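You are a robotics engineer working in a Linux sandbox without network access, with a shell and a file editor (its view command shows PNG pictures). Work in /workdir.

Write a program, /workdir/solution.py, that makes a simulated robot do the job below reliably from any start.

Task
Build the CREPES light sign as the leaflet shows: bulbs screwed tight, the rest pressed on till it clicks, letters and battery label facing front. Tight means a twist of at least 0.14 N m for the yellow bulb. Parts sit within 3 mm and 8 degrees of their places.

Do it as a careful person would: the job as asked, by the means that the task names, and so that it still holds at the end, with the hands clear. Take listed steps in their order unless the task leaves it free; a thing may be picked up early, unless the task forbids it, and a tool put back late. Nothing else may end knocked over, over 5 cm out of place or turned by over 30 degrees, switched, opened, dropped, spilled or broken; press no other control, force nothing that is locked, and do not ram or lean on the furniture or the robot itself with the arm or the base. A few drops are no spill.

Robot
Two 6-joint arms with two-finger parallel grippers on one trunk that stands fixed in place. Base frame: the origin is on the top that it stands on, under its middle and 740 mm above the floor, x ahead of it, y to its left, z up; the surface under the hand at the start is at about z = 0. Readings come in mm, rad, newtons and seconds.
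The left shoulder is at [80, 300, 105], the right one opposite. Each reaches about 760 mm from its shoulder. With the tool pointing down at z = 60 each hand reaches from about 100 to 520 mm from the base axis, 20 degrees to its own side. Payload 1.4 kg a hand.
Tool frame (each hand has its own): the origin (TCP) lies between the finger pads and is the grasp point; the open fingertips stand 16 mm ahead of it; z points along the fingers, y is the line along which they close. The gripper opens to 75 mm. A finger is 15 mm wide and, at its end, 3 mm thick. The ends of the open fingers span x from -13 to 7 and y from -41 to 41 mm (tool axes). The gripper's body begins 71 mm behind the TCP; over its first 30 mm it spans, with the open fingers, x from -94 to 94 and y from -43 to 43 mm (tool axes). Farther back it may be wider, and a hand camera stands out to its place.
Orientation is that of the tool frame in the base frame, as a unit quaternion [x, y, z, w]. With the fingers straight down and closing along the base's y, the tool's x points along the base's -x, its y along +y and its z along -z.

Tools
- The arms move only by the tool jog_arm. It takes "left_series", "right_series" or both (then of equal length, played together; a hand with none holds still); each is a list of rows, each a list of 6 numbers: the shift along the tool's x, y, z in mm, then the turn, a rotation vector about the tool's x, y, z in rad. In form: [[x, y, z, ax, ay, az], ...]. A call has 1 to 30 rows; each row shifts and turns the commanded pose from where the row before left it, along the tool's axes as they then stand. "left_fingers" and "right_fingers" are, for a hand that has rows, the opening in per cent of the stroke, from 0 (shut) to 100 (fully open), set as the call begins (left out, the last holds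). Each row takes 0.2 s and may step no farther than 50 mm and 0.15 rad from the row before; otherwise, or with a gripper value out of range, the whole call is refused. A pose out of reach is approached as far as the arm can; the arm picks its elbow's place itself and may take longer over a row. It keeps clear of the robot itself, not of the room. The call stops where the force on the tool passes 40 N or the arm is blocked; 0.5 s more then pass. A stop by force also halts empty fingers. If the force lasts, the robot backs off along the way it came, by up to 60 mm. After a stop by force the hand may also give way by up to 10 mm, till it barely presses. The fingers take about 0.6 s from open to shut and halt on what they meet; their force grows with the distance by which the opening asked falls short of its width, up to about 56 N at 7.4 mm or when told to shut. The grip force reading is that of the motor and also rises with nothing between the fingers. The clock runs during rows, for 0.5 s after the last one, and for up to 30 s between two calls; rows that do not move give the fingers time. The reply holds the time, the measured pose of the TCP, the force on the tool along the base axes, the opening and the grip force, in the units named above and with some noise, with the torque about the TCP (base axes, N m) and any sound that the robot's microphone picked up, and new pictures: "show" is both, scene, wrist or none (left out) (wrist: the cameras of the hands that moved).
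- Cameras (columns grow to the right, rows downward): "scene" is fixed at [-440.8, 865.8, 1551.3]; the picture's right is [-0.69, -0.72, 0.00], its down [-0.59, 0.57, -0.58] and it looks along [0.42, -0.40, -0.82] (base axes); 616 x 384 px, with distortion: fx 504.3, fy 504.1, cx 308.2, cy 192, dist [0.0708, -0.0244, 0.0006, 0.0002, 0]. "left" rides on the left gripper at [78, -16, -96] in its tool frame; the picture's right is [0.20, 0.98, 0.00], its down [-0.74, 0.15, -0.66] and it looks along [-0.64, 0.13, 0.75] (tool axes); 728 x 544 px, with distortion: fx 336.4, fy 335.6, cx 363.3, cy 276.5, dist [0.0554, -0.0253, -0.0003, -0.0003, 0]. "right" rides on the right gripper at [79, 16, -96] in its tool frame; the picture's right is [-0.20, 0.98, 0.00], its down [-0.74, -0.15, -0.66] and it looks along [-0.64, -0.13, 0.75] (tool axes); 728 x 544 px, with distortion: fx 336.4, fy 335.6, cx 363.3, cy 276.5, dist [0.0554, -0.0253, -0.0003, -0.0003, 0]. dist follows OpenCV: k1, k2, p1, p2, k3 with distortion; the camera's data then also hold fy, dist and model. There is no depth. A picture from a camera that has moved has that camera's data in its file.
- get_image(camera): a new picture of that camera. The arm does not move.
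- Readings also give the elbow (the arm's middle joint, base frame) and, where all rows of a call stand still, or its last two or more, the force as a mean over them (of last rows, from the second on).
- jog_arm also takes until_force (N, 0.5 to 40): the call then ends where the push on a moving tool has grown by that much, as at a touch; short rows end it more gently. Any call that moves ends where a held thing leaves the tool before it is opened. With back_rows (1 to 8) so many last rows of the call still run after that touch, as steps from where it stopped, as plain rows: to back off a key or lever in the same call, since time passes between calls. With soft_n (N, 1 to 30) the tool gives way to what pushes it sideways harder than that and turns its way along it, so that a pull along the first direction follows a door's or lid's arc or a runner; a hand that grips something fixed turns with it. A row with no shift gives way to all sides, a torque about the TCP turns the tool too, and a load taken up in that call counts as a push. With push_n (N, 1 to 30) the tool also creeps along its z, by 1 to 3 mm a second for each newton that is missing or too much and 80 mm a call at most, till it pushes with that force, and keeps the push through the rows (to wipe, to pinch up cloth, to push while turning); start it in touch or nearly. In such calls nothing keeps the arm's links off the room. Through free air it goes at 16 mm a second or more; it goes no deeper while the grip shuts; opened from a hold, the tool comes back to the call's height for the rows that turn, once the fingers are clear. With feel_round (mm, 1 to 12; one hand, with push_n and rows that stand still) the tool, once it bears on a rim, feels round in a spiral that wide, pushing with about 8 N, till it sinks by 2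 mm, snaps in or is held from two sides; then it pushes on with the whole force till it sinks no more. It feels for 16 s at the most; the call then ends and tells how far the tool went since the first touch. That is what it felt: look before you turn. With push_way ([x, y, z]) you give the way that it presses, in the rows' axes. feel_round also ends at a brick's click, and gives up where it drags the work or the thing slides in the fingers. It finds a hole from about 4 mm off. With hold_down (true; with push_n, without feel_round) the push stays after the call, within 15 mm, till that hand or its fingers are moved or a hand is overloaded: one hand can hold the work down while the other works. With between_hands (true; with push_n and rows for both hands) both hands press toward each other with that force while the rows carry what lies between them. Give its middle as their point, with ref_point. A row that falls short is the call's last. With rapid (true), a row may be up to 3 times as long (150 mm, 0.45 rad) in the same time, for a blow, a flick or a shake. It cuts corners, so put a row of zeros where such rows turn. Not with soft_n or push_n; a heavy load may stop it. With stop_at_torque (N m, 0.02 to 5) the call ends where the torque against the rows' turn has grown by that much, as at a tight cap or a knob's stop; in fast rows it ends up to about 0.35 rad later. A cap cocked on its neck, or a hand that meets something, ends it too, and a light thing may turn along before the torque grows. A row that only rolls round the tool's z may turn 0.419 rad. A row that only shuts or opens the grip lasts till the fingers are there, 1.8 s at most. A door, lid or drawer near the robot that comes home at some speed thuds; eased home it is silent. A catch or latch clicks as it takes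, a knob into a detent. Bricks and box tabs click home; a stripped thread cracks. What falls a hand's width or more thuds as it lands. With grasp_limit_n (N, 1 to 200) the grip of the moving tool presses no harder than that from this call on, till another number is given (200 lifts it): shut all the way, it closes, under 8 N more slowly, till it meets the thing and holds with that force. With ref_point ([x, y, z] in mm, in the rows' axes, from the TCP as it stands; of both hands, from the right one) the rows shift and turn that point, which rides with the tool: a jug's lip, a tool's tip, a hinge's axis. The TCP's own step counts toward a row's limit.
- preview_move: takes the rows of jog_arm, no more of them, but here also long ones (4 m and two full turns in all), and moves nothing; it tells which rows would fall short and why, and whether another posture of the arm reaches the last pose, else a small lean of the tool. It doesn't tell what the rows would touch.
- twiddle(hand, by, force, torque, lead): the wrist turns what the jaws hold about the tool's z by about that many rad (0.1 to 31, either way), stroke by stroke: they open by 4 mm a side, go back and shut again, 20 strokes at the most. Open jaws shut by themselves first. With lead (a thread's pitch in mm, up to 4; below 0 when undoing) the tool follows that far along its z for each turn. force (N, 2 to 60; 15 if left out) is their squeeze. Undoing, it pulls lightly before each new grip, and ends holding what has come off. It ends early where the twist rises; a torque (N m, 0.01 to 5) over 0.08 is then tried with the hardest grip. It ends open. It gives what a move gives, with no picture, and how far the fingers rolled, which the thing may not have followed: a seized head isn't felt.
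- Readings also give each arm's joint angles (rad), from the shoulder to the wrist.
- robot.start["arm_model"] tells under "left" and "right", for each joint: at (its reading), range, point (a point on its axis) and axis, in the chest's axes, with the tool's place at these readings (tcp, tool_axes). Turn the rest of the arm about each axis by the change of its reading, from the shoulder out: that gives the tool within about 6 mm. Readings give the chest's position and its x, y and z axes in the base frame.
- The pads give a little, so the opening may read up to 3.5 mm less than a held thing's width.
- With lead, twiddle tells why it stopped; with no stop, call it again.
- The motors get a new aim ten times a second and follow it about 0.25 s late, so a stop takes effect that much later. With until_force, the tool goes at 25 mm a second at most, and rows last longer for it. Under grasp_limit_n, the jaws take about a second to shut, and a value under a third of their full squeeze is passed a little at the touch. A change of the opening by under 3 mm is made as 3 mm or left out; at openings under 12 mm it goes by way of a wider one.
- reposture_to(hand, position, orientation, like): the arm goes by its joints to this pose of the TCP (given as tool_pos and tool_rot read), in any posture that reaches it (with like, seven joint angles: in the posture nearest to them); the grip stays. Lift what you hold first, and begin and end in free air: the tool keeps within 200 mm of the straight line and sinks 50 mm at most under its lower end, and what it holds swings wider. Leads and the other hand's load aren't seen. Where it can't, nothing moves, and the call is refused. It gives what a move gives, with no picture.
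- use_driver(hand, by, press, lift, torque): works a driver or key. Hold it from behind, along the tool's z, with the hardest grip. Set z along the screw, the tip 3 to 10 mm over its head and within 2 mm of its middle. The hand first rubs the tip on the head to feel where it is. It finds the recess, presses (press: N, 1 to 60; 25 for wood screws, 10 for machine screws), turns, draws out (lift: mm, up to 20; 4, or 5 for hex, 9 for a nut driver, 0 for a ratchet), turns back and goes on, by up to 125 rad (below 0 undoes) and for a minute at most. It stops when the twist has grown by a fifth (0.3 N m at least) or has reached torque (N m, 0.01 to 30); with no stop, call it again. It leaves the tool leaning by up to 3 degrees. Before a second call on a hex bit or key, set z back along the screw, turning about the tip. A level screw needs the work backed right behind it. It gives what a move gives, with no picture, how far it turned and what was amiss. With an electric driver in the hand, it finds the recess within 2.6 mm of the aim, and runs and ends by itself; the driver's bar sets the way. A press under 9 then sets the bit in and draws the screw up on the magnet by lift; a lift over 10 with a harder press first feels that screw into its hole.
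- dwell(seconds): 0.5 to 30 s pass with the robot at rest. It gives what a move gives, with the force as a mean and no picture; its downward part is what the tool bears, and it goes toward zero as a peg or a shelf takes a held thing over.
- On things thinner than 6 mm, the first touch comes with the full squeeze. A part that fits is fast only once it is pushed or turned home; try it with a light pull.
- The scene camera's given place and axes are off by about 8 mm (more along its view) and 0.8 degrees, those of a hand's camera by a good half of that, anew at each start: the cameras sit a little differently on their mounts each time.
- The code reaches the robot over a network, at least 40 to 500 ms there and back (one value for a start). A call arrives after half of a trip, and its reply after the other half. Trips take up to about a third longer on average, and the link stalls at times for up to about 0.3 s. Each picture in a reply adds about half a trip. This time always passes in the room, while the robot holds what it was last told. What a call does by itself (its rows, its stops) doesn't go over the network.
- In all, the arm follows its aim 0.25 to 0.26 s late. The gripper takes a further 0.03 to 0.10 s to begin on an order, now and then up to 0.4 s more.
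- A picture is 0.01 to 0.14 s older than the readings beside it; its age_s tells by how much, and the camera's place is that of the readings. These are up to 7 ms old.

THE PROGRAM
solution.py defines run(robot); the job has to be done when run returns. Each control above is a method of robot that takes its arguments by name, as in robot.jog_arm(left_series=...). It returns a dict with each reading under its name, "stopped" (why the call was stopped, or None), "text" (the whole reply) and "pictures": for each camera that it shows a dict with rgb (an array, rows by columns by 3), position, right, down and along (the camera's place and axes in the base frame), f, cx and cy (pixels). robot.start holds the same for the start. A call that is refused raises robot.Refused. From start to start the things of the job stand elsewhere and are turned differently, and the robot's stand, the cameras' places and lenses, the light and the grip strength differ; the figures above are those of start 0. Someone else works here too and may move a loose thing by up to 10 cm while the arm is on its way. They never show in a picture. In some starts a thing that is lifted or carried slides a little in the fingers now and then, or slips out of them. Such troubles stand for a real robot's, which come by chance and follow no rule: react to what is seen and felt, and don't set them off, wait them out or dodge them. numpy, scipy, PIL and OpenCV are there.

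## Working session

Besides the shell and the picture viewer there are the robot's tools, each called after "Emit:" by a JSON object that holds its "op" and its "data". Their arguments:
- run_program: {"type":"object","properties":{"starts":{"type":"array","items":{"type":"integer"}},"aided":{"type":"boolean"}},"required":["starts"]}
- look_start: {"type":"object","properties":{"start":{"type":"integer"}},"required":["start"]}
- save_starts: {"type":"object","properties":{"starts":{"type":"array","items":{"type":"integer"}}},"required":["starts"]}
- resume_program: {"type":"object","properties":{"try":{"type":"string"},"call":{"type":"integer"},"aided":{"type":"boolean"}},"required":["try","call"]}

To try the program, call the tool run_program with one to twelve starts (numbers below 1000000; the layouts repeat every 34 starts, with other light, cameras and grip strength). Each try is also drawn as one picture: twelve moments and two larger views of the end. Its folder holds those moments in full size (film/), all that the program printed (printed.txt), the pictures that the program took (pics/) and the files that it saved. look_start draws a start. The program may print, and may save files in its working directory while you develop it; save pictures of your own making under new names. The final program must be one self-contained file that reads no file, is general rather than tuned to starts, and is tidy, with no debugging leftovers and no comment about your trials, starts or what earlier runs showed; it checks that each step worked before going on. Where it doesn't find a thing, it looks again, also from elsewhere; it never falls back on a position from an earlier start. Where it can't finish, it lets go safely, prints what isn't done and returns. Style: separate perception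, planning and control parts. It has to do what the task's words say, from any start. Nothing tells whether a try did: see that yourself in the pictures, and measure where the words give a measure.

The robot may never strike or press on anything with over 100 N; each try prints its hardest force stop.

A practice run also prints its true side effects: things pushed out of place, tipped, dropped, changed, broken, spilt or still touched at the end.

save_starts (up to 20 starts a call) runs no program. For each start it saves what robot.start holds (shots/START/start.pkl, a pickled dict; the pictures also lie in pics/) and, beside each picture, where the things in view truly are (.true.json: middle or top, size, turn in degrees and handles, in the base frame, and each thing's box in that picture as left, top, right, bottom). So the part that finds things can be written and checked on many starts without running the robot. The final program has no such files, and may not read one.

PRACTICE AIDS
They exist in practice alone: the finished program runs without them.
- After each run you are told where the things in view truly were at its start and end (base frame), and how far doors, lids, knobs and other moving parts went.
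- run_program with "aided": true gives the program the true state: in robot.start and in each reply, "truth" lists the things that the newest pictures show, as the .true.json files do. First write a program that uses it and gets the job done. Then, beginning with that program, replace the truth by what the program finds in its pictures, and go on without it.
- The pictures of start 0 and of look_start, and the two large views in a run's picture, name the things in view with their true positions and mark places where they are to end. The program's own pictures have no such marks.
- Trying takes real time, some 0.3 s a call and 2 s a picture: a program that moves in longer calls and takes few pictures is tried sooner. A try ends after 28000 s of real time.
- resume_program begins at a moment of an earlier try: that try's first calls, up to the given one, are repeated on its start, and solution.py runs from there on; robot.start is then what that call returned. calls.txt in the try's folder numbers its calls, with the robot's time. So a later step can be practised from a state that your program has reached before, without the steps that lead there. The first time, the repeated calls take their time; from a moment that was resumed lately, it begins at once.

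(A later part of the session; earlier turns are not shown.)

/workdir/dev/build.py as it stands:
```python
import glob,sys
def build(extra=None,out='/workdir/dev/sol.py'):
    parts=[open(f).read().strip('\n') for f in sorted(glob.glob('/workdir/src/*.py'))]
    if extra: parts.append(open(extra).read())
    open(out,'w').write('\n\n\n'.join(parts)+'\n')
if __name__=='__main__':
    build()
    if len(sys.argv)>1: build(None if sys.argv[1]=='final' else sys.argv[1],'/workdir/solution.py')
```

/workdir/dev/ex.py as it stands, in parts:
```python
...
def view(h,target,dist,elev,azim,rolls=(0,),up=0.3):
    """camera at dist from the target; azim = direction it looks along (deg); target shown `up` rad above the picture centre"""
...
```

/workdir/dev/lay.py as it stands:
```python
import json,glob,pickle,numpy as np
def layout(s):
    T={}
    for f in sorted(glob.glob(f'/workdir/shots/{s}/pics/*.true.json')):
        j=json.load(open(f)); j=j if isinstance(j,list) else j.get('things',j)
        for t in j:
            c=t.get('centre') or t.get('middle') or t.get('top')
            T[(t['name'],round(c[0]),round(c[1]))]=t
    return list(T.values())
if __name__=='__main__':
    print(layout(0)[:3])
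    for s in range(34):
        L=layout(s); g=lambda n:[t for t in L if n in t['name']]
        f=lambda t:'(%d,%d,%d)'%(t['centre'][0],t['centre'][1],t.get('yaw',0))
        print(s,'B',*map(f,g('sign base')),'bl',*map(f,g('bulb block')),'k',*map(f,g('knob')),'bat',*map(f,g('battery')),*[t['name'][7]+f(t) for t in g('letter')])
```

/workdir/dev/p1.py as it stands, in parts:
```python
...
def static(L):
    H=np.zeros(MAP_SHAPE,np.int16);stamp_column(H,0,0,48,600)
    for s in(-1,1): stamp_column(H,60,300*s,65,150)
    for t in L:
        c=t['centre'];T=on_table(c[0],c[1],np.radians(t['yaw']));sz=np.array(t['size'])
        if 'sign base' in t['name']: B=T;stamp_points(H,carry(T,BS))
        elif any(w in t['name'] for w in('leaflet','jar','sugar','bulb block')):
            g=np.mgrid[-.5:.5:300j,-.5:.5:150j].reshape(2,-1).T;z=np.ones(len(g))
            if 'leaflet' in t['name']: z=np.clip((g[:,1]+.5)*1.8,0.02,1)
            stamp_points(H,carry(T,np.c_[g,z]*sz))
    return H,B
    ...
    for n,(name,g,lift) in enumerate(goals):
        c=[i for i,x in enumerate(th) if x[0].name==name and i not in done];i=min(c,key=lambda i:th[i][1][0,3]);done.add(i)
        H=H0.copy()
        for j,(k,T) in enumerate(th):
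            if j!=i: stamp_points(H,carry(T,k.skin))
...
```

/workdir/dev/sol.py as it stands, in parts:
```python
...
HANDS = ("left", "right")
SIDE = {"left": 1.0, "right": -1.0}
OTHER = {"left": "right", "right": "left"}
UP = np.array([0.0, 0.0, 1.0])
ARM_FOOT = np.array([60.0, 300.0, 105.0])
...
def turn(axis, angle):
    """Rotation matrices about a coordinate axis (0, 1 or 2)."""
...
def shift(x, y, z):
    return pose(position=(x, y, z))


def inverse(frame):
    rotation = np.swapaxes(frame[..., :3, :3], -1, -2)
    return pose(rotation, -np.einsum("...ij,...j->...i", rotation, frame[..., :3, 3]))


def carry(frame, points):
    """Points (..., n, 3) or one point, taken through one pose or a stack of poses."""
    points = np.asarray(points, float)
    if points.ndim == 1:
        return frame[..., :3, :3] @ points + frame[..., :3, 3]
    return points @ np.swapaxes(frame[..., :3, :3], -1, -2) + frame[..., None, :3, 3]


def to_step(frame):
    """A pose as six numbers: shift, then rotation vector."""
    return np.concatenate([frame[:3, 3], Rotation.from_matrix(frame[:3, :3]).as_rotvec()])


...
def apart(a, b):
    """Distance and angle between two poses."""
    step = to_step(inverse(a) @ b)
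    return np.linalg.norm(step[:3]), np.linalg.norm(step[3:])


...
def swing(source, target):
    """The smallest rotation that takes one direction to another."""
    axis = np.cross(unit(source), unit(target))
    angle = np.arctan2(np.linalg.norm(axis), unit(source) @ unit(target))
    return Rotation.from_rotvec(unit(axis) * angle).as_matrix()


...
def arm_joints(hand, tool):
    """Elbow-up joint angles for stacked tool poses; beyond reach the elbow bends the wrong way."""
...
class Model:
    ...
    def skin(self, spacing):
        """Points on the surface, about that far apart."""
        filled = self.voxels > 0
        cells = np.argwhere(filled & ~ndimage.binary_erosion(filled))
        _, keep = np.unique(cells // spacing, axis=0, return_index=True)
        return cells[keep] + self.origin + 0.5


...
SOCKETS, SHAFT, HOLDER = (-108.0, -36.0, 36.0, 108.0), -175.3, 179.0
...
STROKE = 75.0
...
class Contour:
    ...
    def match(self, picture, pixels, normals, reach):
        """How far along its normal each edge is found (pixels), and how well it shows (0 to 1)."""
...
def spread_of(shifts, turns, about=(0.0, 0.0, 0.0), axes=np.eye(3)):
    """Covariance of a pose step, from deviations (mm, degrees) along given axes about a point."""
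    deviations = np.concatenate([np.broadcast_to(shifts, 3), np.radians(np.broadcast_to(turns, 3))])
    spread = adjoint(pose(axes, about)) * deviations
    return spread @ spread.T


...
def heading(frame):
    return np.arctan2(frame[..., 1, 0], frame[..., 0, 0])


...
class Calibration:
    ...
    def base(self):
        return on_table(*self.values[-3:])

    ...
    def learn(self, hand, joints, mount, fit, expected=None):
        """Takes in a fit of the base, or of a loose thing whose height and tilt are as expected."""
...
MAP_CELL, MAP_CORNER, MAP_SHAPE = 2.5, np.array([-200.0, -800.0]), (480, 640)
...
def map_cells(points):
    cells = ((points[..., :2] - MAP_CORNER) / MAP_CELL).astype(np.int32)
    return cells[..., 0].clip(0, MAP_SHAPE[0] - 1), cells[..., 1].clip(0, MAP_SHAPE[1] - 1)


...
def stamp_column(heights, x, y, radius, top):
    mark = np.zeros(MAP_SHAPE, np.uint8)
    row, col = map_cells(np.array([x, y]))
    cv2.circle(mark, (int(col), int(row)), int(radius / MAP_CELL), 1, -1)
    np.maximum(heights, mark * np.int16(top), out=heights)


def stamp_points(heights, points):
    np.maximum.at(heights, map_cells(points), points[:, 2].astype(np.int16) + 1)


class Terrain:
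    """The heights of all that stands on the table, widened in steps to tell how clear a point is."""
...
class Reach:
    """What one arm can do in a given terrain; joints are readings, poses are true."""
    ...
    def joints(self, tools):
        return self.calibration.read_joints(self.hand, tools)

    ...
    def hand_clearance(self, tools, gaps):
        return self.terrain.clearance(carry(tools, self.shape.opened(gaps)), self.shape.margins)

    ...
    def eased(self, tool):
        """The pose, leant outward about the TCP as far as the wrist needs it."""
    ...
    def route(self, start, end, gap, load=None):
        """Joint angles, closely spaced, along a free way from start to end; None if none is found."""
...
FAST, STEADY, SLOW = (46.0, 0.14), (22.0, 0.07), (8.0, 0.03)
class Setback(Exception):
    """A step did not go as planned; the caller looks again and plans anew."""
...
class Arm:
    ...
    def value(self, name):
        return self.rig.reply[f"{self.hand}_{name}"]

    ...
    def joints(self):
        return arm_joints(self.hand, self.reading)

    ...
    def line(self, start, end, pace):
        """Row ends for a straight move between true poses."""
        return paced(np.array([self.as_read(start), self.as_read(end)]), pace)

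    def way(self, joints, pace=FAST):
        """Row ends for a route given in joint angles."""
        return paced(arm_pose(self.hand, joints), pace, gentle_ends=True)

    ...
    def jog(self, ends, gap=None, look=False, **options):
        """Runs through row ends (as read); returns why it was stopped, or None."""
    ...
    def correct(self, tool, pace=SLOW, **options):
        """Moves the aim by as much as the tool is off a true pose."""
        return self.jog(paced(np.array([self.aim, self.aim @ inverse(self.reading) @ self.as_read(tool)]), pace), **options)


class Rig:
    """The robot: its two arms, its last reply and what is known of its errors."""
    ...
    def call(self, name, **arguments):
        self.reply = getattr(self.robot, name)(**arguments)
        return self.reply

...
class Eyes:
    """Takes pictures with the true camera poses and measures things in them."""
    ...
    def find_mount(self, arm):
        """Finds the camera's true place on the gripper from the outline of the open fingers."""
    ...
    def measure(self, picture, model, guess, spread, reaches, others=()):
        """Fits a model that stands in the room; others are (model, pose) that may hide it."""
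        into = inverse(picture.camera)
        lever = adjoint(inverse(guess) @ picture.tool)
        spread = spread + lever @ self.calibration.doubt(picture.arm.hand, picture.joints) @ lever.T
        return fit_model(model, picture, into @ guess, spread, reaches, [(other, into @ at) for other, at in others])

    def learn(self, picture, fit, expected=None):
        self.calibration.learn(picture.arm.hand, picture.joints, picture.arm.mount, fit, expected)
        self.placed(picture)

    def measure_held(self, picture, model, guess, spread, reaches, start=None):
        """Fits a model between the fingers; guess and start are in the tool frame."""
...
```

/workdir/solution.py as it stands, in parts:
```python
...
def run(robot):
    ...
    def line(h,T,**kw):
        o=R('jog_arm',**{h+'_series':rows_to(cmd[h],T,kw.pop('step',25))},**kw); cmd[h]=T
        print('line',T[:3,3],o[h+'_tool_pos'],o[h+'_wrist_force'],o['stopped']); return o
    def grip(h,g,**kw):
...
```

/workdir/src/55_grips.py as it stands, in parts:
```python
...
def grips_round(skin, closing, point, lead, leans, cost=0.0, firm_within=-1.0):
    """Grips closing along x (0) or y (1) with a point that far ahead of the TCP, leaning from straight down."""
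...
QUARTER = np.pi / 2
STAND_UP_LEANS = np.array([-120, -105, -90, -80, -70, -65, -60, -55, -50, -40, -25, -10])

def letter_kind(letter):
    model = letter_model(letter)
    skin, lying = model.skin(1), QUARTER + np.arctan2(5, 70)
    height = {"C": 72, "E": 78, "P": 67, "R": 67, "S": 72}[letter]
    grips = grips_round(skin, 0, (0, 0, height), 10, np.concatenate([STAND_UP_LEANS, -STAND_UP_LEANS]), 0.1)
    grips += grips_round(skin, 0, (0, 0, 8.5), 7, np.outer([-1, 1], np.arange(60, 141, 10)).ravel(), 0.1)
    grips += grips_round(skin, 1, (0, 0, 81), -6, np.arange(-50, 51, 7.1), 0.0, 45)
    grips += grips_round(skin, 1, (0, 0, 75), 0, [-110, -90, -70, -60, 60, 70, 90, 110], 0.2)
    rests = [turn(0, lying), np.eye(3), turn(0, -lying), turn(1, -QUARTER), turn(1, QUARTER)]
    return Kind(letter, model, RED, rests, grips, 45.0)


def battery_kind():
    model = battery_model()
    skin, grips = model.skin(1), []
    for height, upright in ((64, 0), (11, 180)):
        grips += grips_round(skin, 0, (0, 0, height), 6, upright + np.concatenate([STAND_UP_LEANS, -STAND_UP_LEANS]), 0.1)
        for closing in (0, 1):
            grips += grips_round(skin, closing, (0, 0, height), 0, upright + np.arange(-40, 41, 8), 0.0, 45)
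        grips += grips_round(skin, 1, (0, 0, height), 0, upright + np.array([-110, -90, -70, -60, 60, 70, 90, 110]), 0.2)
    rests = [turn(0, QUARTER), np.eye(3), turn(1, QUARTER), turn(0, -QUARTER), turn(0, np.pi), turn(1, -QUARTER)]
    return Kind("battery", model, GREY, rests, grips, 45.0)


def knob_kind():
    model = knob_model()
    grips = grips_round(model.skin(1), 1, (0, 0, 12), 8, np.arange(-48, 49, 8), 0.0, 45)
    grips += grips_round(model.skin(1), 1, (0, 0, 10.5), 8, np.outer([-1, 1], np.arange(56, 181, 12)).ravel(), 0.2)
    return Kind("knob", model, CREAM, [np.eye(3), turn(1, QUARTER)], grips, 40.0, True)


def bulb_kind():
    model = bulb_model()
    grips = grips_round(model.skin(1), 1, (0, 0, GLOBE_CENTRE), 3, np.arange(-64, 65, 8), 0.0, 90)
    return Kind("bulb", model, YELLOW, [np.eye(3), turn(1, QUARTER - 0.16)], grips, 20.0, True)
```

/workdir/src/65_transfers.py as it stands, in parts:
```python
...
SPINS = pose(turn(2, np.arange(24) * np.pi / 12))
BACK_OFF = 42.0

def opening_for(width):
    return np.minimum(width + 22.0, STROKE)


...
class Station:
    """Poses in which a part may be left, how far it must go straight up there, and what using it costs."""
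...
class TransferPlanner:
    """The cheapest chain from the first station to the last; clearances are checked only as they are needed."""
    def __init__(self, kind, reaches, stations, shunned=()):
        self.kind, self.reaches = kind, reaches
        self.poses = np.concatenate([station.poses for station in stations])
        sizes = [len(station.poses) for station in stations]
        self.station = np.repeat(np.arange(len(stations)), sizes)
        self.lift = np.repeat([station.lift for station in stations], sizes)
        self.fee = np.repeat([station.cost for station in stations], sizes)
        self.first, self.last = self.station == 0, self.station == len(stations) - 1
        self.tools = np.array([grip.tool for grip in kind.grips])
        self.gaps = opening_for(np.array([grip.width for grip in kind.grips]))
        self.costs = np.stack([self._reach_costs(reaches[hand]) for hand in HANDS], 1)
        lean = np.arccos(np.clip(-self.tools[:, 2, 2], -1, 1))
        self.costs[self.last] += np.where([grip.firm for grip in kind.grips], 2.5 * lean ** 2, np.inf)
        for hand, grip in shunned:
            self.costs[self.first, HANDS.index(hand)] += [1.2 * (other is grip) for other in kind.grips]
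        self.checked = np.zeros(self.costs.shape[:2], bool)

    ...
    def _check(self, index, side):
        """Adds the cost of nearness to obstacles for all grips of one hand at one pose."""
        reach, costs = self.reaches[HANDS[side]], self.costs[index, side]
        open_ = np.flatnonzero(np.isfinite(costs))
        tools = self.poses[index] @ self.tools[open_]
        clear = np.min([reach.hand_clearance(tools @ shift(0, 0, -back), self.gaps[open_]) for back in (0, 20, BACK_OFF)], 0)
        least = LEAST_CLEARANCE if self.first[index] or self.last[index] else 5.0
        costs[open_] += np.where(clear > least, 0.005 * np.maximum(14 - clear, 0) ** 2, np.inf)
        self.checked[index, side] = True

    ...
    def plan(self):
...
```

```bash
cd /workdir; python3 - <<'EOF'
s=open('src/55_grips.py').read()
s=s.replace('''    grips += grips_round(skin, 0, (0, 0, 8.5)''','''    grips += grips_round(skin, 0, (0, 0, height), 4, [-32, -24, -16, -8, 8, 16, 24, 32], 0.45, 45)
    grips += grips_round(skin, 0, (0, 0, 8.5)''')
s=s.replace("STAND_UP_LEANS = np.array([-120, -105, -90, -80, -70, -65, -60, -55, -50, -40, -25, -10])","STAND_UP_LEANS = np.array([-130, -120, -110, -100, -90, -80, -70, -65, -60, -55, -50, -42])")
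s=s.replace('''    rests = [turn(0, QUARTER), np.eye(3), turn(1''','''    grips += grips_round(skin, 0, (0, 0, 37.5), 6, np.outer([-1, 1], np.arange(50, 131, 10)).ravel(), 0.1)
    rests = [turn(0, QUARTER), np.eye(3), turn(1''')
open('src/55_grips.py','w').write(s)
s=open('src/65_transfers.py').read()
s=s.replace('''def opening_for(width):
    return np.minimum(width + 22.0, STROKE)
''','''def opening_for(width, tight=False):
    return np.minimum(width + (9.0 if tight else 22.0), STROKE)
''')
s=s.replace("self.gaps = opening_for(np.array([grip.width for grip in kind.grips]))","self.widths = np.array([grip.width for grip in kind.grips])")
s=s.replace('''        clear = np.min([reach.hand_clearance(tools @ shift(0, 0, -back), self.gaps[open_]) for back in (0, 20, BACK_OFF)], 0)
''','''        gaps = opening_for(self.widths[open_], self.last[index])
        clear = np.min([reach.hand_clearance(tools @ shift(0, 0, -back), gaps) for back in (0, 20, BACK_OFF)], 0)
''')
open('src/65_transfers.py','w').write(s)
s=open('dev/p1.py').read()
s=s.replace("and i not in done];i=min","and i not in done]\n        if not c: res.append('?');continue\n        i=min")
open('dev/p1.py','w').write(s)
EOF
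(OMP_NUM_THREADS=1 python3 dev/p1.py > /tmp/p1.txt 2>&1 &)
cat > src/78_room.py <<'EOF'
# ----------------------------------------------------------------------------------------------
# What is known of the table
# ----------------------------------------------------------------------------------------------


@dataclass(eq=False)
class Thing:
    """A part of the kit and where it was last seen."""
    kind: Kind
    pose: np.ndarray
    seated: bool = False
    oriented: bool = True
    shunned: list = field(default_factory=list)

    @property
    def middle(self):
        return carry(self.pose, self.kind.model.middle)

    @property
    def on_table(self):
        return carry(self.pose, self.kind.shell)[:, 2].min() < 3.0


def nearest_rest(kind, frame):
    """The rest that is most like a pose, and that pose made to lie so, at its own height."""
    ups = np.array([rest[2, :3] for rest in kind.rests])
    up = frame[2, :3]
    if kind.round:
        ups = ups @ turn(2, np.arctan2(up[1], up[0]) - np.arctan2(ups[-1, 1], ups[-1, 0])).T
    index = np.argmax(ups @ up)
    rotation = swing(frame[:3, :3] @ ups[index], UP) @ frame[:3, :3]
    return kind.rests[index], pose(rotation, carry(frame, kind.model.middle) - rotation @ kind.model.middle)


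class Room:
    """The parts, the sign's base and all else that stands on the table."""

    def __init__(self, calibration, base):
        self.calibration, self.base_skin = calibration, base.skin(2)
        self.things = []
        self.others = np.zeros(MAP_SHAPE, np.int16)
        self.bare = np.zeros(MAP_SHAPE, bool)
        self.base_found = False

    def heights(self, without=None):
        heights = self.others.copy()
        stamp_column(heights, 0, 0, 48, 600)
        for hand in HANDS:
            stamp_column(heights, ARM_FOOT[0], ARM_FOOT[1] * SIDE[hand], 62, 150)
        if self.base_found:
            stamp_points(heights, carry(self.calibration.base, self.base_skin))
        for thing in self.things:
            if thing is not without:
                stamp_points(heights, carry(thing.pose, thing.kind.skin))
        return heights

    def free_spots(self, without, count=26):
        """Places on the bare table, with their distance from anything else, the roomiest first."""
        free = (self.heights(without) == 0) & self.bare
        places = np.mgrid[120:640:20, -580:581:20].reshape(2, -1).T.astype(float)
        width = ndimage.distance_transform_edt(free)[map_cells(places)] * MAP_CELL
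        radius = np.min([np.linalg.norm(places - ARM_FOOT[:2] * [1, side], axis=1) for side in SIDE.values()], 0)
        merit = np.where((width > 48) & (radius > 170) & (radius < 570), np.minimum(width, 130), -1.0)
        spots = []
        while len(spots) < count and merit.max() > 0:
            best = merit.argmax()
            spots.append((places[best], width[best]))
            merit[np.linalg.norm(places - places[best], axis=1) < 70] = -1.0
        return spots
EOF
cat > src/80_moves.py <<'EOF'
# ----------------------------------------------------------------------------------------------
# Control: taking, carrying and putting down
# ----------------------------------------------------------------------------------------------

PARKED = np.array([-0.45, -0.15, 1.55, 1.35, np.pi / 2, 0.0])


@dataclass
class Hold:
    """A part in a hand, and its pose in the tool frame."""
    arm: Arm
    thing: Thing
    grip: Grip
    in_tool: np.ndarray

    @property
    def pose(self):
        return self.arm.tool @ self.in_tool

    def tool_for(self, frame):
        return frame @ inverse(self.in_tool)


class Mover:
    """Moves the arms and the parts about without touching anything else."""

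    def __init__(self, rig, eyes, room):
        self.rig, self.eyes, self.room = rig, eyes, room
        self.hold = None

    def reach(self, arm, without=None):
        return Reach(arm.shape, self.rig.calibration, Terrain(self.room.heights(without)))

    def travel(self, arm, joints, gap=None, first=(), look=True):
        """Goes through the row ends of first, then by a free way to the joint angles."""
        hold = self.hold if self.hold and self.hold.arm is arm else None
        start = arm_joints(arm.hand, first[-1]) if len(first) else arm.joints
        load = carry(hold.in_tool, hold.thing.kind.shell) if hold else None
        path = self.reach(arm, hold and hold.thing).route(start, joints, max(arm.gap, gap or 0.0), load)
        if path is None:
            raise Setback(f"no free way for the {arm.hand} arm")
        stopped = arm.jog([*first, *arm.way(path)], gap, look)
        if stopped:
            raise Setback(f"the {arm.hand} arm was stopped: {stopped}")

    def park(self, arm):
        if np.abs(arm.joints - PARKED)[:4].max() > 0.1:
            self.travel(arm, np.append(PARKED[:5], np.clip(arm.joints[5], -1.0, 1.0)), look=False)

    def working_arm(self, hand):
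        self.park(self.rig.arms[OTHER[hand]])
        return self.rig.arms[hand]

    def bring(self, arm, tool, within, tries=3):
        """Corrects the aim till the tool is that near a pose; returns how far off it stays."""
        for _ in range(tries):
            distance, angle = apart(arm.tool, tool)
            if distance < within and angle < within / 80 or distance > 9.0:
                break
            arm.correct(tool)
        return apart(arm.tool, tool)[0]

    def back_off(self, arm, gap=None, look=False):
        """Opens the fingers, if asked, and draws the hand back along itself."""
        if gap is not None:
            arm.grip(gap)
        here = arm.tool
        arm.jog(arm.line(here, self.reach(arm).eased(here @ shift(0, 0, -BACK_OFF)), STEADY), look=look)

    def take(self, thing, transfer):
        """Goes to a part, measures it from nearby and grips it."""
        arm, grip = self.working_arm(transfer.hand), transfer.grip
        reach, gap = self.reach(arm, thing), opening_for(grip.width)
        self.travel(arm, reach.joints(reach.eased(transfer.source @ grip.tool @ shift(0, 0, -BACK_OFF))), gap)
        source = self.sight(arm, thing, transfer.source)
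        tool = source @ grip.tool
        distance, angle = apart(transfer.source @ grip.tool, tool)
        if distance > 14 or angle > 0.2 or reach.room(tool) < 0 or reach.hand_clearance(tool, gap) < 0.5:
            raise Setback(f"the {thing.kind.name} is not where it was thought to be")
        over = reach.eased(tool @ shift(0, 0, -0.75 * BACK_OFF))
        stopped = arm.jog(arm.line(arm.tool, over, SLOW) + arm.line(over, tool, (12.0, 0.04)))
        if not stopped and self.bring(arm, tool, 1.8, 2) < 5.0:
            before = inverse(arm.tool) @ source
            arm.grip(0.0, grasp_limit_n=thing.kind.squeeze)
            if abs(arm.gap - grip.width + 1.0) < 5.0:
                in_tool = inverse(grip.tool)
                in_tool[[0, 2], 3] += (carry(before, grip.tool[:3, 3]))[[0, 2]]
                self.hold = Hold(arm, thing, grip, in_tool)
                return
        thing.shunned.append((arm.hand, grip))
        self.back_off(arm, gap)
        raise Setback(f"the {thing.kind.name} was not gripped")

    def sight(self, arm, thing, source):
        picture, kind = self.eyes.picture(arm), thing.kind
        spread = spread_of([6, 6, 1], [0.7, 0.7, 0.1 if kind.round else 5], kind.model.middle, source[:3, :3].T)
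        fit = self.eyes.measure(picture, kind.model, source, spread, [20, 14, 9, 6, 3, 2])
        found = nearest_rest(kind, picture.camera @ fit.seen_from)[1]
        print("sight", kind.name, round(fit.support, 2), fit.count, to_step(inverse(source) @ picture.camera @ fit.seen_from).round(2))
        thing.pose = found
        return found

    def regard(self, picture):
        """Measures anew how the held part sits in the fingers."""
        hold, kind = self.hold, self.hold.thing.kind
        axes, point = hold.in_tool[:3, :3].T, inverse(hold.in_tool)[:3, 3]
        spread = spread_of([3, 1, 3], [3, 5, 2], point, axes)
        fit = self.eyes.measure_held(picture, kind.model, hold.in_tool, spread, [16, 10, 6, 3, 2, 1.5])
        found = picture.arm.mount @ fit.seen_from
        print("held", round(fit.support, 2), fit.count, (to_step(found @ inverse(hold.in_tool)) * [1, 1, 1, 57, 57, 57]).round(1))
        hold.in_tool = found

    def carry_over(self, target, lift, over):
        """Lifts the held part and brings it to that high over a pose."""
        arm = self.hold.arm
        here, reach = arm.tool, self.reach(arm, self.hold.thing)
        first = arm.line(here, shift(0, 0, lift) @ here, SLOW)
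        first += arm.line(shift(0, 0, lift) @ here, reach.eased(shift(0, 0, lift + 15) @ here), STEADY)
        self.travel(arm, reach.joints(reach.eased(self.hold.tool_for(shift(0, 0, over) @ target))), first=first)

    def put_down(self, target):
        hold, arm = self.hold, self.hold.arm
        self.regard(self.eyes.picture(arm))
        tool = hold.tool_for(shift(0, 0, -1.5) @ target)
        over = self.reach(arm).eased(shift(0, 0, 10) @ tool)
        arm.jog(arm.line(arm.tool, over, SLOW) + arm.line(over, tool, (5.0, 0.03)))
        print("put", to_step(inverse(target) @ hold.pose).round(2))
        hold.thing.pose, self.hold = target, None
        self.back_off(arm, opening_for(hold.grip.width))
EOF
cat > dev/rec.py <<'EOF'
import pickle,time,re,numpy as np
class Rec:
    def __init__(s,robot,verbose=False):
        s.r=robot;s.start=robot.start;s.Refused=robot.Refused;s.log=[('start',{},s.slim(robot.start))];s.verbose=verbose
    def slim(s,o): return {**o,'pictures':{h:{k:v for k,v in p.items() if k!='rgb'} for h,p in (o.get('pictures') or {}).items()}}
    def __getattr__(s,name):
        def f(**kw):
            o=getattr(s.r,name)(**kw);s.log.append((name,kw,s.slim(o)))
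            extra=[l for l in o['text'].split('\n') if not re.match(r'(time|left[_ ]|right[_ ]|chest)',l)]
            if extra: print('   [%d %.0fs]'%(len(s.log)-1,o.get('time',0)),' | '.join(extra)[:400])
            return o
        return f
    def save(s): pickle.dump(s.log,open('log.pkl','wb'))
EOF
cat > dev/x1.py <<'EOF'
import sys,time,traceback; sys.path.insert(0,'/workdir/dev')
from rec import Rec
np.set_printoptions(precision=2,suppress=True,linewidth=170)
D=np.array([1,1,1,57.3,57.3,57.3])
def setup(robot):
    from lay import layout
    s=[t for t in robot.start['truth'] if 'sign base' in t['name']][0]
    L=[layout(k) for k in range(34) if any('sign base' in t['name'] and np.allclose(t['centre'],s['centre'],atol=2) for t in layout(k))][0]
    rig=Rig(robot);eyes=Eyes(rig);room=Room(rig.calibration,eyes.base);mv=Mover(rig,eyes,room)
    K={k:letter_kind(k) for k in 'CREPS'};K.update(battery=battery_kind(),knob=knob_kind(),bulb=bulb_kind())
    room.bare[:]=True
    for t in L:
        n=t['name'];c=t['centre'];T=on_table(c[0],c[1],np.radians(t['yaw']))
        k=K[n[7].upper()] if 'letter' in n else K['battery'] if 'battery' in n else K['knob'] if 'knob' in n else None
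        if k: room.things.append(Thing(k,T@k.rests[0]))
        elif 'yellow' in n: room.things.append(Thing(K['bulb'],shift(c[0],c[1],4)))
        elif 'sign base' in n: B=T
        else:
            g=np.mgrid[-.5:.5:300j,-.5:.5:150j].reshape(2,-1).T;z=np.ones(len(g))
            if 'leaflet' in n: z=np.clip((g[:,1]+.5)*1.8,0.02,1)
            stamp_points(room.others,carry(T,np.c_[g,z]*t['size']))
    rig.calibration.values[-3:]=*B[:2,3],heading(B);room.base_found=True
    for h in HANDS: eyes.find_mount(rig.arms[h])
    from ex import view
    for h in HANDS:
        arm=mv.working_arm(h);az=np.degrees(np.arctan2(B[1,3]-300*SIDE[h],B[0,3]-60))
        for d,e,da in((330,50,0),(260,45,-35),(260,45,35)):
            m,T,_=max((view(h,B[:3,3]+[0,60*SIDE[h],30],d,e-de,az+da+a) for a in(-10,0,10) for de in(0,8,15)),key=lambda v:min(v[0],.15))
            if m<.03: continue
            try: mv.travel(arm,arm_joints(h,T))
            except Setback as x: print(x);continue
            P=eyes.picture(arm);g=rig.calibration.base
            f=max((eyes.measure(P,eyes.base,g@shift(a,b,0),spread_of(5,1),[40,25,15,10,6,3,2]) for a,b in((0,0),(0,20),(0,-20))),key=lambda f:f.support)
            print('base',h,round(f.support,2),f.count,to_step(inverse(g)@P.camera@f.seen_from)*D)
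            if f.support>.45: eyes.learn(P,f)
    G=rig.calibration.base@inverse(B);print('gauge',to_step(G)*D)
    for t in room.things: t.pose=G@t.pose
    return rig,eyes,room,mv
def chain(mv,thing,goal,lift):
    kind=thing.kind;st=[Station(thing.pose@SPINS if kind.round else thing.pose[None],25 if kind.name=='bulb' else 12)]
    if kind.name!='bulb':
        for p,d in mv.room.free_spots(thing):
            for rest in kind.rests[:1 if kind.round else 2]:
                if d>62 or rest[2,2]**2>.9: st.append(Station(shift(*p,0)@SPINS@rest,12,0.002*max(0,110-d)))
    st.append(Station(goal@SPINS if kind.round else goal[None],lift))
    return TransferPlanner(kind,{h:mv.reach(a,thing) for h,a in mv.rig.arms.items()},st,thing.shunned).plan()
def fetch(mv,thing,goal,lift):
    for _ in range(8):
        try:
            ch=chain(mv,thing,goal,lift);t=ch[0];print('plan',thing.kind.name,[(c.hand,c.target[:3,3].round()) for c in ch])
            mv.take(thing,t);mv.carry_over(t.target,25 if thing.kind.name=='bulb' else 12,lift if not t.remaining else 20)
            if not t.remaining: return t
            mv.put_down(t.target)
        except Setback as x:
            print('setback',x)
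            if mv.hold: raise
def state(mv,goal,tag):
    h=mv.hold;print(tag,'item',to_step(inverse(goal)@h.pose)*D,'F',h.arm.value('wrist_force'),'gap',h.arm.gap,'t',mv.rig.reply['time'])
def look(mv,local):
    arm=mv.hold.arm;P=mv.eyes.picture(arm);mv.regard(P);g=mv.rig.calibration.base
    oth=[(t.kind.model,t.pose) for t in mv.room.things if t.seated]+[(mv.hold.thing.kind.model,mv.hold.pose)]
    f=mv.eyes.measure(P,mv.eyes.base,g,spread_of(1,.2),[10,6,3,2,1.5],oth)
    print('base',round(f.support,2),f.count,to_step(inverse(g@local)@P.camera@f.seen_from@local)*D)
    if f.support>.4: mv.eyes.learn(P,f)
    return P.camera@f.seen_from@local
def aligned(mv,t,over):
    local=inverse(mv.rig.calibration.base)@t.target;h=mv.hold
    for k in range(4):
        goal=look(mv,local)
        if h.thing.kind.round: goal=goal@pose(turn(2,heading(inverse(goal)@h.pose)))
        state(mv,goal,'align');e=to_step(inverse(goal)@h.pose)
        if k and np.linalg.norm(e[:2])<.6 and np.linalg.norm(e[3:])<.015: break
        h.arm.correct(h.tool_for(goal@shift(0,0,over)),look=True)
    return goal
def push(mv,goal,n,rows=3,**kw):
    arm=mv.hold.arm;way=(arm.tool[:3,:3].T@-UP).round(4).tolist()
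    arm.jog([arm.aim]*rows,push_n=n,push_way=way,look=True,**kw);state(mv,goal,f'push {n} {kw}')
def run(robot):
    robot=Rec(robot);t0=time.time()
    try:
        rig,eyes,room,mv=setup(robot);B=lambda:rig.calibration.base
        get=lambda n:min((t for t in room.things if t.kind.name==n and not t.seated),key=lambda t:t.pose[0,3])
        mode=int(robot.start['truth'][0]['centre'][0])
        if mode==206:
          for x,tq in((108,.2),(36,.2)):
            th=get('bulb');t=fetch(mv,th,B()@shift(x,-40,36),20);goal=aligned(mv,t,18);arm=mv.hold.arm
            push(mv,goal,4);look(mv,inverse(B())@goal)
            if x==36:
                arm.grip(60,look=True);look(mv,inverse(B())@goal);state(mv,goal,'open')
            for by in (3.0,12.0,12.0):
                o=rig.call('twiddle',hand=arm.hand,by=by,force=15,torque=tq,lead=3.0);arm.aim=arm.reading;state(mv,goal,'twiddle');print(o['stopped'])
                g=look(mv,inverse(B())@goal);state(mv,g,'seen')
                if o['stopped']: break
            th.pose=mv.hold.pose;th.seated=True;mv.hold=None;mv.back_off(arm,60,look=True)
        else:
          for name,local,lift in(('knob',shift(SHAFT,-40,33.5),20),('C',shift(-155,45,62),18),('battery',shift(HOLDER,-40,31),28),('R',shift(-93,45,62),18)):
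            th=get(name);t=fetch(mv,th,B()@local,lift);goal=aligned(mv,t,lift-3);arm=mv.hold.arm
            if name=='R': push(mv,goal,25,feel_round=3)
            else:
                for n in(3,8,14,22,30):
                    push(mv,goal,n,5)
                    if 'click' in rig.reply['text']: break
            g=look(mv,local);state(mv,g,'seen')
            w=mv.hold.grip.width;th.pose=B()@local;th.seated=True;mv.hold=None;mv.back_off(arm,w+10,look=True)
    except Exception: traceback.print_exc(file=sys.stdout)
    finally: robot.save();print('real',time.time()-t0)
EOF
python3 dev/build.py dev/x1.py; python3 -c "import solution"; cat /tmp/p1.txt
```

```text
(no output)
```

Emit:
{"op": "run_program", "data": {"starts": [0,29], "aided": true}}

```text
start 0: the program ran to its end; ended at 228 s after 42 calls; force stops 0; side effects: none; picture: runs/007_start0/film.png
truly, at the start (base frame, mm): sign base middle [206.0, 38.0, 37.0], turned -84.0 degrees; yellow bulb middle [428.0, -90.0, 37.0], turned -88.0 degrees; yellow bulb middle [504.0, -87.0, 37.0], turned -88.0 degrees; yellow bulb middle [431.0, -166.0, 37.0], turned -88.0 degrees; yellow bulb middle [507.0, -163.0, 37.0], turned -88.0 degrees; dimmer knob middle [271.0, -280.0, 11.0], turned 136.0 degrees; battery pack middle [304.0, -379.0, 14.0], turned -81.0 degrees; letter c block middle [502.0, 217.0, 13.0], turned -159.0 degrees; letter r block middle [403.0, 273.0, 13.0], turned -168.0 degrees; letter e block middle [172.0, 409.0, 13.0], turned 118.0 degrees; letter p block middle [672.0, 334.0, 13.0], turned -146.0 degrees; letter e block middle [236.0, 532.0, 13.0], turned 40.0 degrees; letter s block middle [427.0, 468.0, 13.0], turned 88.0 degrees; bulb block middle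 [468.0, -126.0, 11.0], turned -88.0 degrees; sugar box middle [707.0, -420.0, 27.0], turned -95.0 degrees; leaflet middle [672.0, 29.0, 133.0], turned -88.0 degrees
truly, at the end (base frame, mm): sign base middle [206.0, 38.0, 37.0], turned -84.0 degrees; yellow bulb middle [11.0, -78.0, 18.0], turned -42.0 degrees; yellow bulb middle [504.0, -87.0, 37.0], turned -88.0 degrees; yellow bulb middle [170.0, -2.0, 63.0], turned 89.0 degrees; yellow bulb middle [507.0, -163.0, 37.0], turned -88.0 degrees; dimmer knob middle [271.0, -280.0, 11.0], turned 136.0 degrees; battery pack middle [304.0, -379.0, 14.0], turned -81.0 degrees; letter c block middle [502.0, 217.0, 13.0], turned -159.0 degrees; letter r block middle [403.0, 273.0, 13.0], turned -168.0 degrees; letter e block middle [172.0, 409.0, 13.0], turned 118.0 degrees; letter p block middle [672.0, 334.0, 13.0], turned -146.0 degrees; letter e block middle [236.0, 532.0, 13.0], turned 40.0 degrees; letter s block middle [427.0, 468.0, 13.0], turned 88.0 degrees; bulb block middle [468.0, -126.0, 11.0], turned -88.0 degrees
10.353] F [0.2, 0.8, -0.3] gap 0.6 t 81.8
plan bulb [('right', array([180.,   1.,  36.]))]
sight bulb 0.78 90 [ 2.69  3.02 -1.16  0.    0.01  0.  ]
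held 0.53 64 [ 1.1 -0.5  1.6 -0.7 -3.8 -0.1]
base 0.75 368 [-0.746  1.215  0.715 -0.146  0.194 -0.131]
align item [-0.964 -1.154 17.779 -0.665  3.538  0.021] F [0.8, 2.3, 0.6] gap 37.6 t 104.0
held 0.5 59 [ 0.1 -0.  -0.1 -0.  -0.1 -0.1]
base 0.7 357 [ 0.571 -0.137  0.299 -0.093 -0.117  0.225]
align item [-1.654  0.56  18.276 -0.287  0.856  0.002] F [-1.3, -2.7, -1.0] gap 37.6 t 105.6
held 0.55 63 [ 0.3  0.1 -0.3  0.1 -0.3 -0. ]
base 0.71 366 [ 0.661  0.005  0.097 -0.065 -0.19   0.05 ]
align item [-0.897  0.455 19.188  0.3    0.644 -0.002] F [-0.6, -2.4, -0.8] gap 37.6 t 106.8
held 0.49 55 [ 0.3  0.1 -0.3  0.  -0.2 -0. ]
base 0.69 362 [ 0.261 -0.577  0.271 -0.078 -0.07   0.102]
align item [ 0.072  0.22  17.921  0.16   0.009 -0.   ] F [-0.2, -1.9, -0.6] gap 37.6 t 108.0
push 4 {} item [ 1.706  0.039 13.511  0.065 -0.229 -0.011] F [-0.2, 0.4, 0.9] gap 37.6 t 109.6
held 0.46 54 [ 0.1  0.  -0.2 -0.  -0.1 -0.1]
base 0.69 365 [-0.341  0.282  0.386 -0.024  0.073  0.054]
held 0.51 64 [ 0.1 -0.4  5.5 -0.1 -3.5 -0.1]
base 0.77 426 [-0.08  -0.137  0.236 -0.1   -0.054  0.01 ]
open item [-0.989  0.434  7.064 -0.05   2.978  0.246] F [-0.6, -1.3, 0.6] gap 59.6 t 110.9
   [35 130s] fingers rolled: 3.002 | strokes: 3
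twiddle item [ -0.78    4.558   3.836   6.459   3.407 -50.562] F [0.6, 1.0, -0.2] gap 58.0 t 129.9
None
held 0.53 65 [ 3.5 -0.3 -3.  -2.4 -0.9 -0.1]
base 0.7 597 [-0.294 -0.959  0.05   0.042  0.17   0.189]
seen item [ -0.772   2.067   6.784   4.676   5.159 -50.792] F [-0.1, 1.3, -0.4] gap 58.0 t 131.0
   [37 191s] fingers rolled: 12.008 | strokes: 5
twiddle item [ -0.413  -0.29  -11.597  -0.308   3.577 -15.262] F [-0.4, -0.9, -0.6] gap 58.2 t 190.9
None
held 0.43 46 [-1.7 -0.9 -8.8  1.1 -3.5 -0.3]
base 0.73 315 [-0.041 -0.022  0.21   0.116  0.197  0.275]
seen item [ -5.533   2.853  -3.136   1.19    6.67  -14.875] F [0.4, 0.8, -0.6] gap 58.2 t 191.9
   [39 224s] fingers rolled: 3.264 | strokes: 4 | stopped: the twist at the wrist rose to the torque asked for
twiddle item [ -1.644   0.717 -11.652  -1.871   6.384   7.734] F [1.0, 1.9, -0.5] gap 57.3 t 224.0
the twist at the wrist rose to the torque asked for
held 0.5 58 [-3.5  0.5 -6.9  1.7 -1.1  0.2]
base 0.71 277 [-0.275  0.196  0.42  -0.064 -0.011 -0.124]
seen item [-6.397  0.653 -5.489 -0.145  7.561  7.938] F [0.5, 1.2, -0.3] gap 57.3 t 225.0
real 540.552547454834

start 29: the program ran to its end; ended at 226 s after 98 calls; force stops 2, the hardest at 40 N; side effects: none; picture: runs/007_start29/film.png
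truly, at the start (base frame, mm): sign base middle [362.0, 0.0, 37.0], turned -90.0 degrees; yellow bulb middle [464.0, -285.0, 37.0], turned -90.0 degrees; yellow bulb middle [540.0, -286.0, 37.0], turned -90.0 degrees; yellow bulb middle [464.0, -361.0, 37.0], turned -90.0 degrees; yellow bulb middle [540.0, -362.0, 37.0], turned -90.0 degrees; dimmer knob middle [301.0, -349.0, 11.0], turned -160.0 degrees; battery pack middle [167.0, 15.0, 14.0], turned -28.0 degrees; letter c block middle [507.0, 315.0, 13.0], turned -122.0 degrees; letter r block middle [511.0, 155.0, 13.0], turned 12.0 degrees; letter e block middle [417.0, 494.0, 13.0], turned 130.0 degrees; letter p block middle [169.0, 137.0, 13.0], turned 61.0 degrees; letter e block middle [354.0, 299.0, 13.0], turned -136.0 degrees; letter s block middle [243.0, 514.0, 13.0], turned 153.0 degrees; bulb block middle [502.0, -323.0, 11.0], turned -90.0 degrees; lid middle [707.0, 520.0, 154.0], turned -96.0 degrees; coffee jar middle [707.0, 520.0, 82.0], turned -96.0 degrees
truly, at the end (base frame, mm): sign base middle [362.0, 0.0, 37.0], turned -90.0 degrees; yellow bulb middle [464.0, -285.0, 37.0], turned -90.0 degrees; yellow bulb middle [540.0, -286.0, 37.0], turned -90.0 degrees; yellow bulb middle [464.0, -361.0, 37.0], turned -90.0 degrees; yellow bulb middle [540.0, -362.0, 37.0], turned -90.0 degrees; dimmer knob middle [322.0, 175.0, 44.0], turned 1.0 degrees; battery pack middle [173.0, 77.0, 14.0], turned -63.0 degrees; letter c block middle [407.0, 155.0, 105.0], turned -90.0 degrees; letter r block middle [511.0, 155.0, 13.0], turned 12.0 degrees; letter e block middle [417.0, 494.0, 13.0], turned 130.0 degrees; letter p block middle [174.0, 142.0, 13.0], turned 72.0 degrees; letter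 e block middle [354.0, 299.0, 13.0], turned -136.0 degrees; letter s block middle [243.0, 514.0, 13.0], turned 153.0 degrees; lid middle [707.0, 520.0, 154.0], turned -96.0 degrees; bulb block middle [502.0, -323.0, 11.0], turned -90.0 degrees
ops so far: 2, the hardest at 40 N
   [76 182s] stops so far: 2, the hardest at 40 N
   [77 184s] stops so far: 2, the hardest at 40 N
   [78 185s] stops so far: 2, the hardest at 40 N
setback the battery was not gripped
plan battery [('right', array([ 319., -177.,   31.]))]
   [79 189s] stops so far: 2, the hardest at 40 N
sight battery 0.21 40 [-13.99  -0.63   1.56   0.    -0.     0.  ]
setback the battery is not where it was thought to be
plan battery [('right', array([ 319., -177.,   31.]))]
   [80 191s] stops so far: 2, the hardest at 40 N
sight battery 0.23 50 [-15.48  -2.12   1.37  -0.    -0.    -0.01]
setback the battery is not where it was thought to be
plan battery [('right', array([ 319., -177.,   31.]))]
   [81 193s] stops so far: 2, the hardest at 40 N
sight battery 0.1 19 [-4.59 -5.29  0.08 -0.   -0.   -0.05]
   [82 195s] stops so far: 2, the hardest at 40 N
   [83 196s] stops so far: 2, the hardest at 40 N
   [84 199s] stops so far: 2, the hardest at 40 N
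   [85 200s] stops so far: 2, the hardest at 40 N
   [86 201s] stops so far: 2, the hardest at 40 N
setback the battery was not gripped
plan battery [('right', array([ 319., -177.,   31.]))]
   [87 208s] stops so far: 2, the hardest at 40 N
sight battery 0.24 50 [ 9.53 -0.24 -0.07 -0.   -0.   -0.02]
   [88 210s] stops so far: 2, the hardest at 40 N
   [89 212s] stops so far: 2, the hardest at 40 N
   [90 214s] stops so far: 2, the hardest at 40 N
   [91 215s] stops so far: 2, the hardest at 40 N
   [92 216s] stops so far: 2, the hardest at 40 N
setback the battery was not gripped
plan battery [('right', array([ 319., -177.,   31.]))]
   [93 218s] stops so far: 2, the hardest at 40 N
sight battery 0.2 42 [ 2.04  4.7  -0.01  0.   -0.   -0.03]
   [94 220s] stops so far: 2, the hardest at 40 N
   [95 221s] stops so far: 2, the hardest at 40 N
   [96 223s] stops so far: 2, the hardest at 40 N
   [97 224s] stops so far: 2, the hardest at 40 N
   [98 225s] stops so far: 2, the hardest at 40 N
setback the battery was not gripped
Traceback (most recent call last):
  File "solution.py", line 1630, in run
    th=get(name);t=fetch(mv,th,B()@local,lift);goal=aligned(mv,t,lift-3);arm=mv.hold.arm
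                                                    ~~~~~~~^^^^^^^^^^^^^
  File "solution.py", line 1600, in aligned
    local=inverse(mv.rig.calibration.base)@t.target;h=mv.hold
                                           ^^^^^^^^
AttributeError: 'NoneType' object has no attribute 'target'
real 573.4773466587067
```

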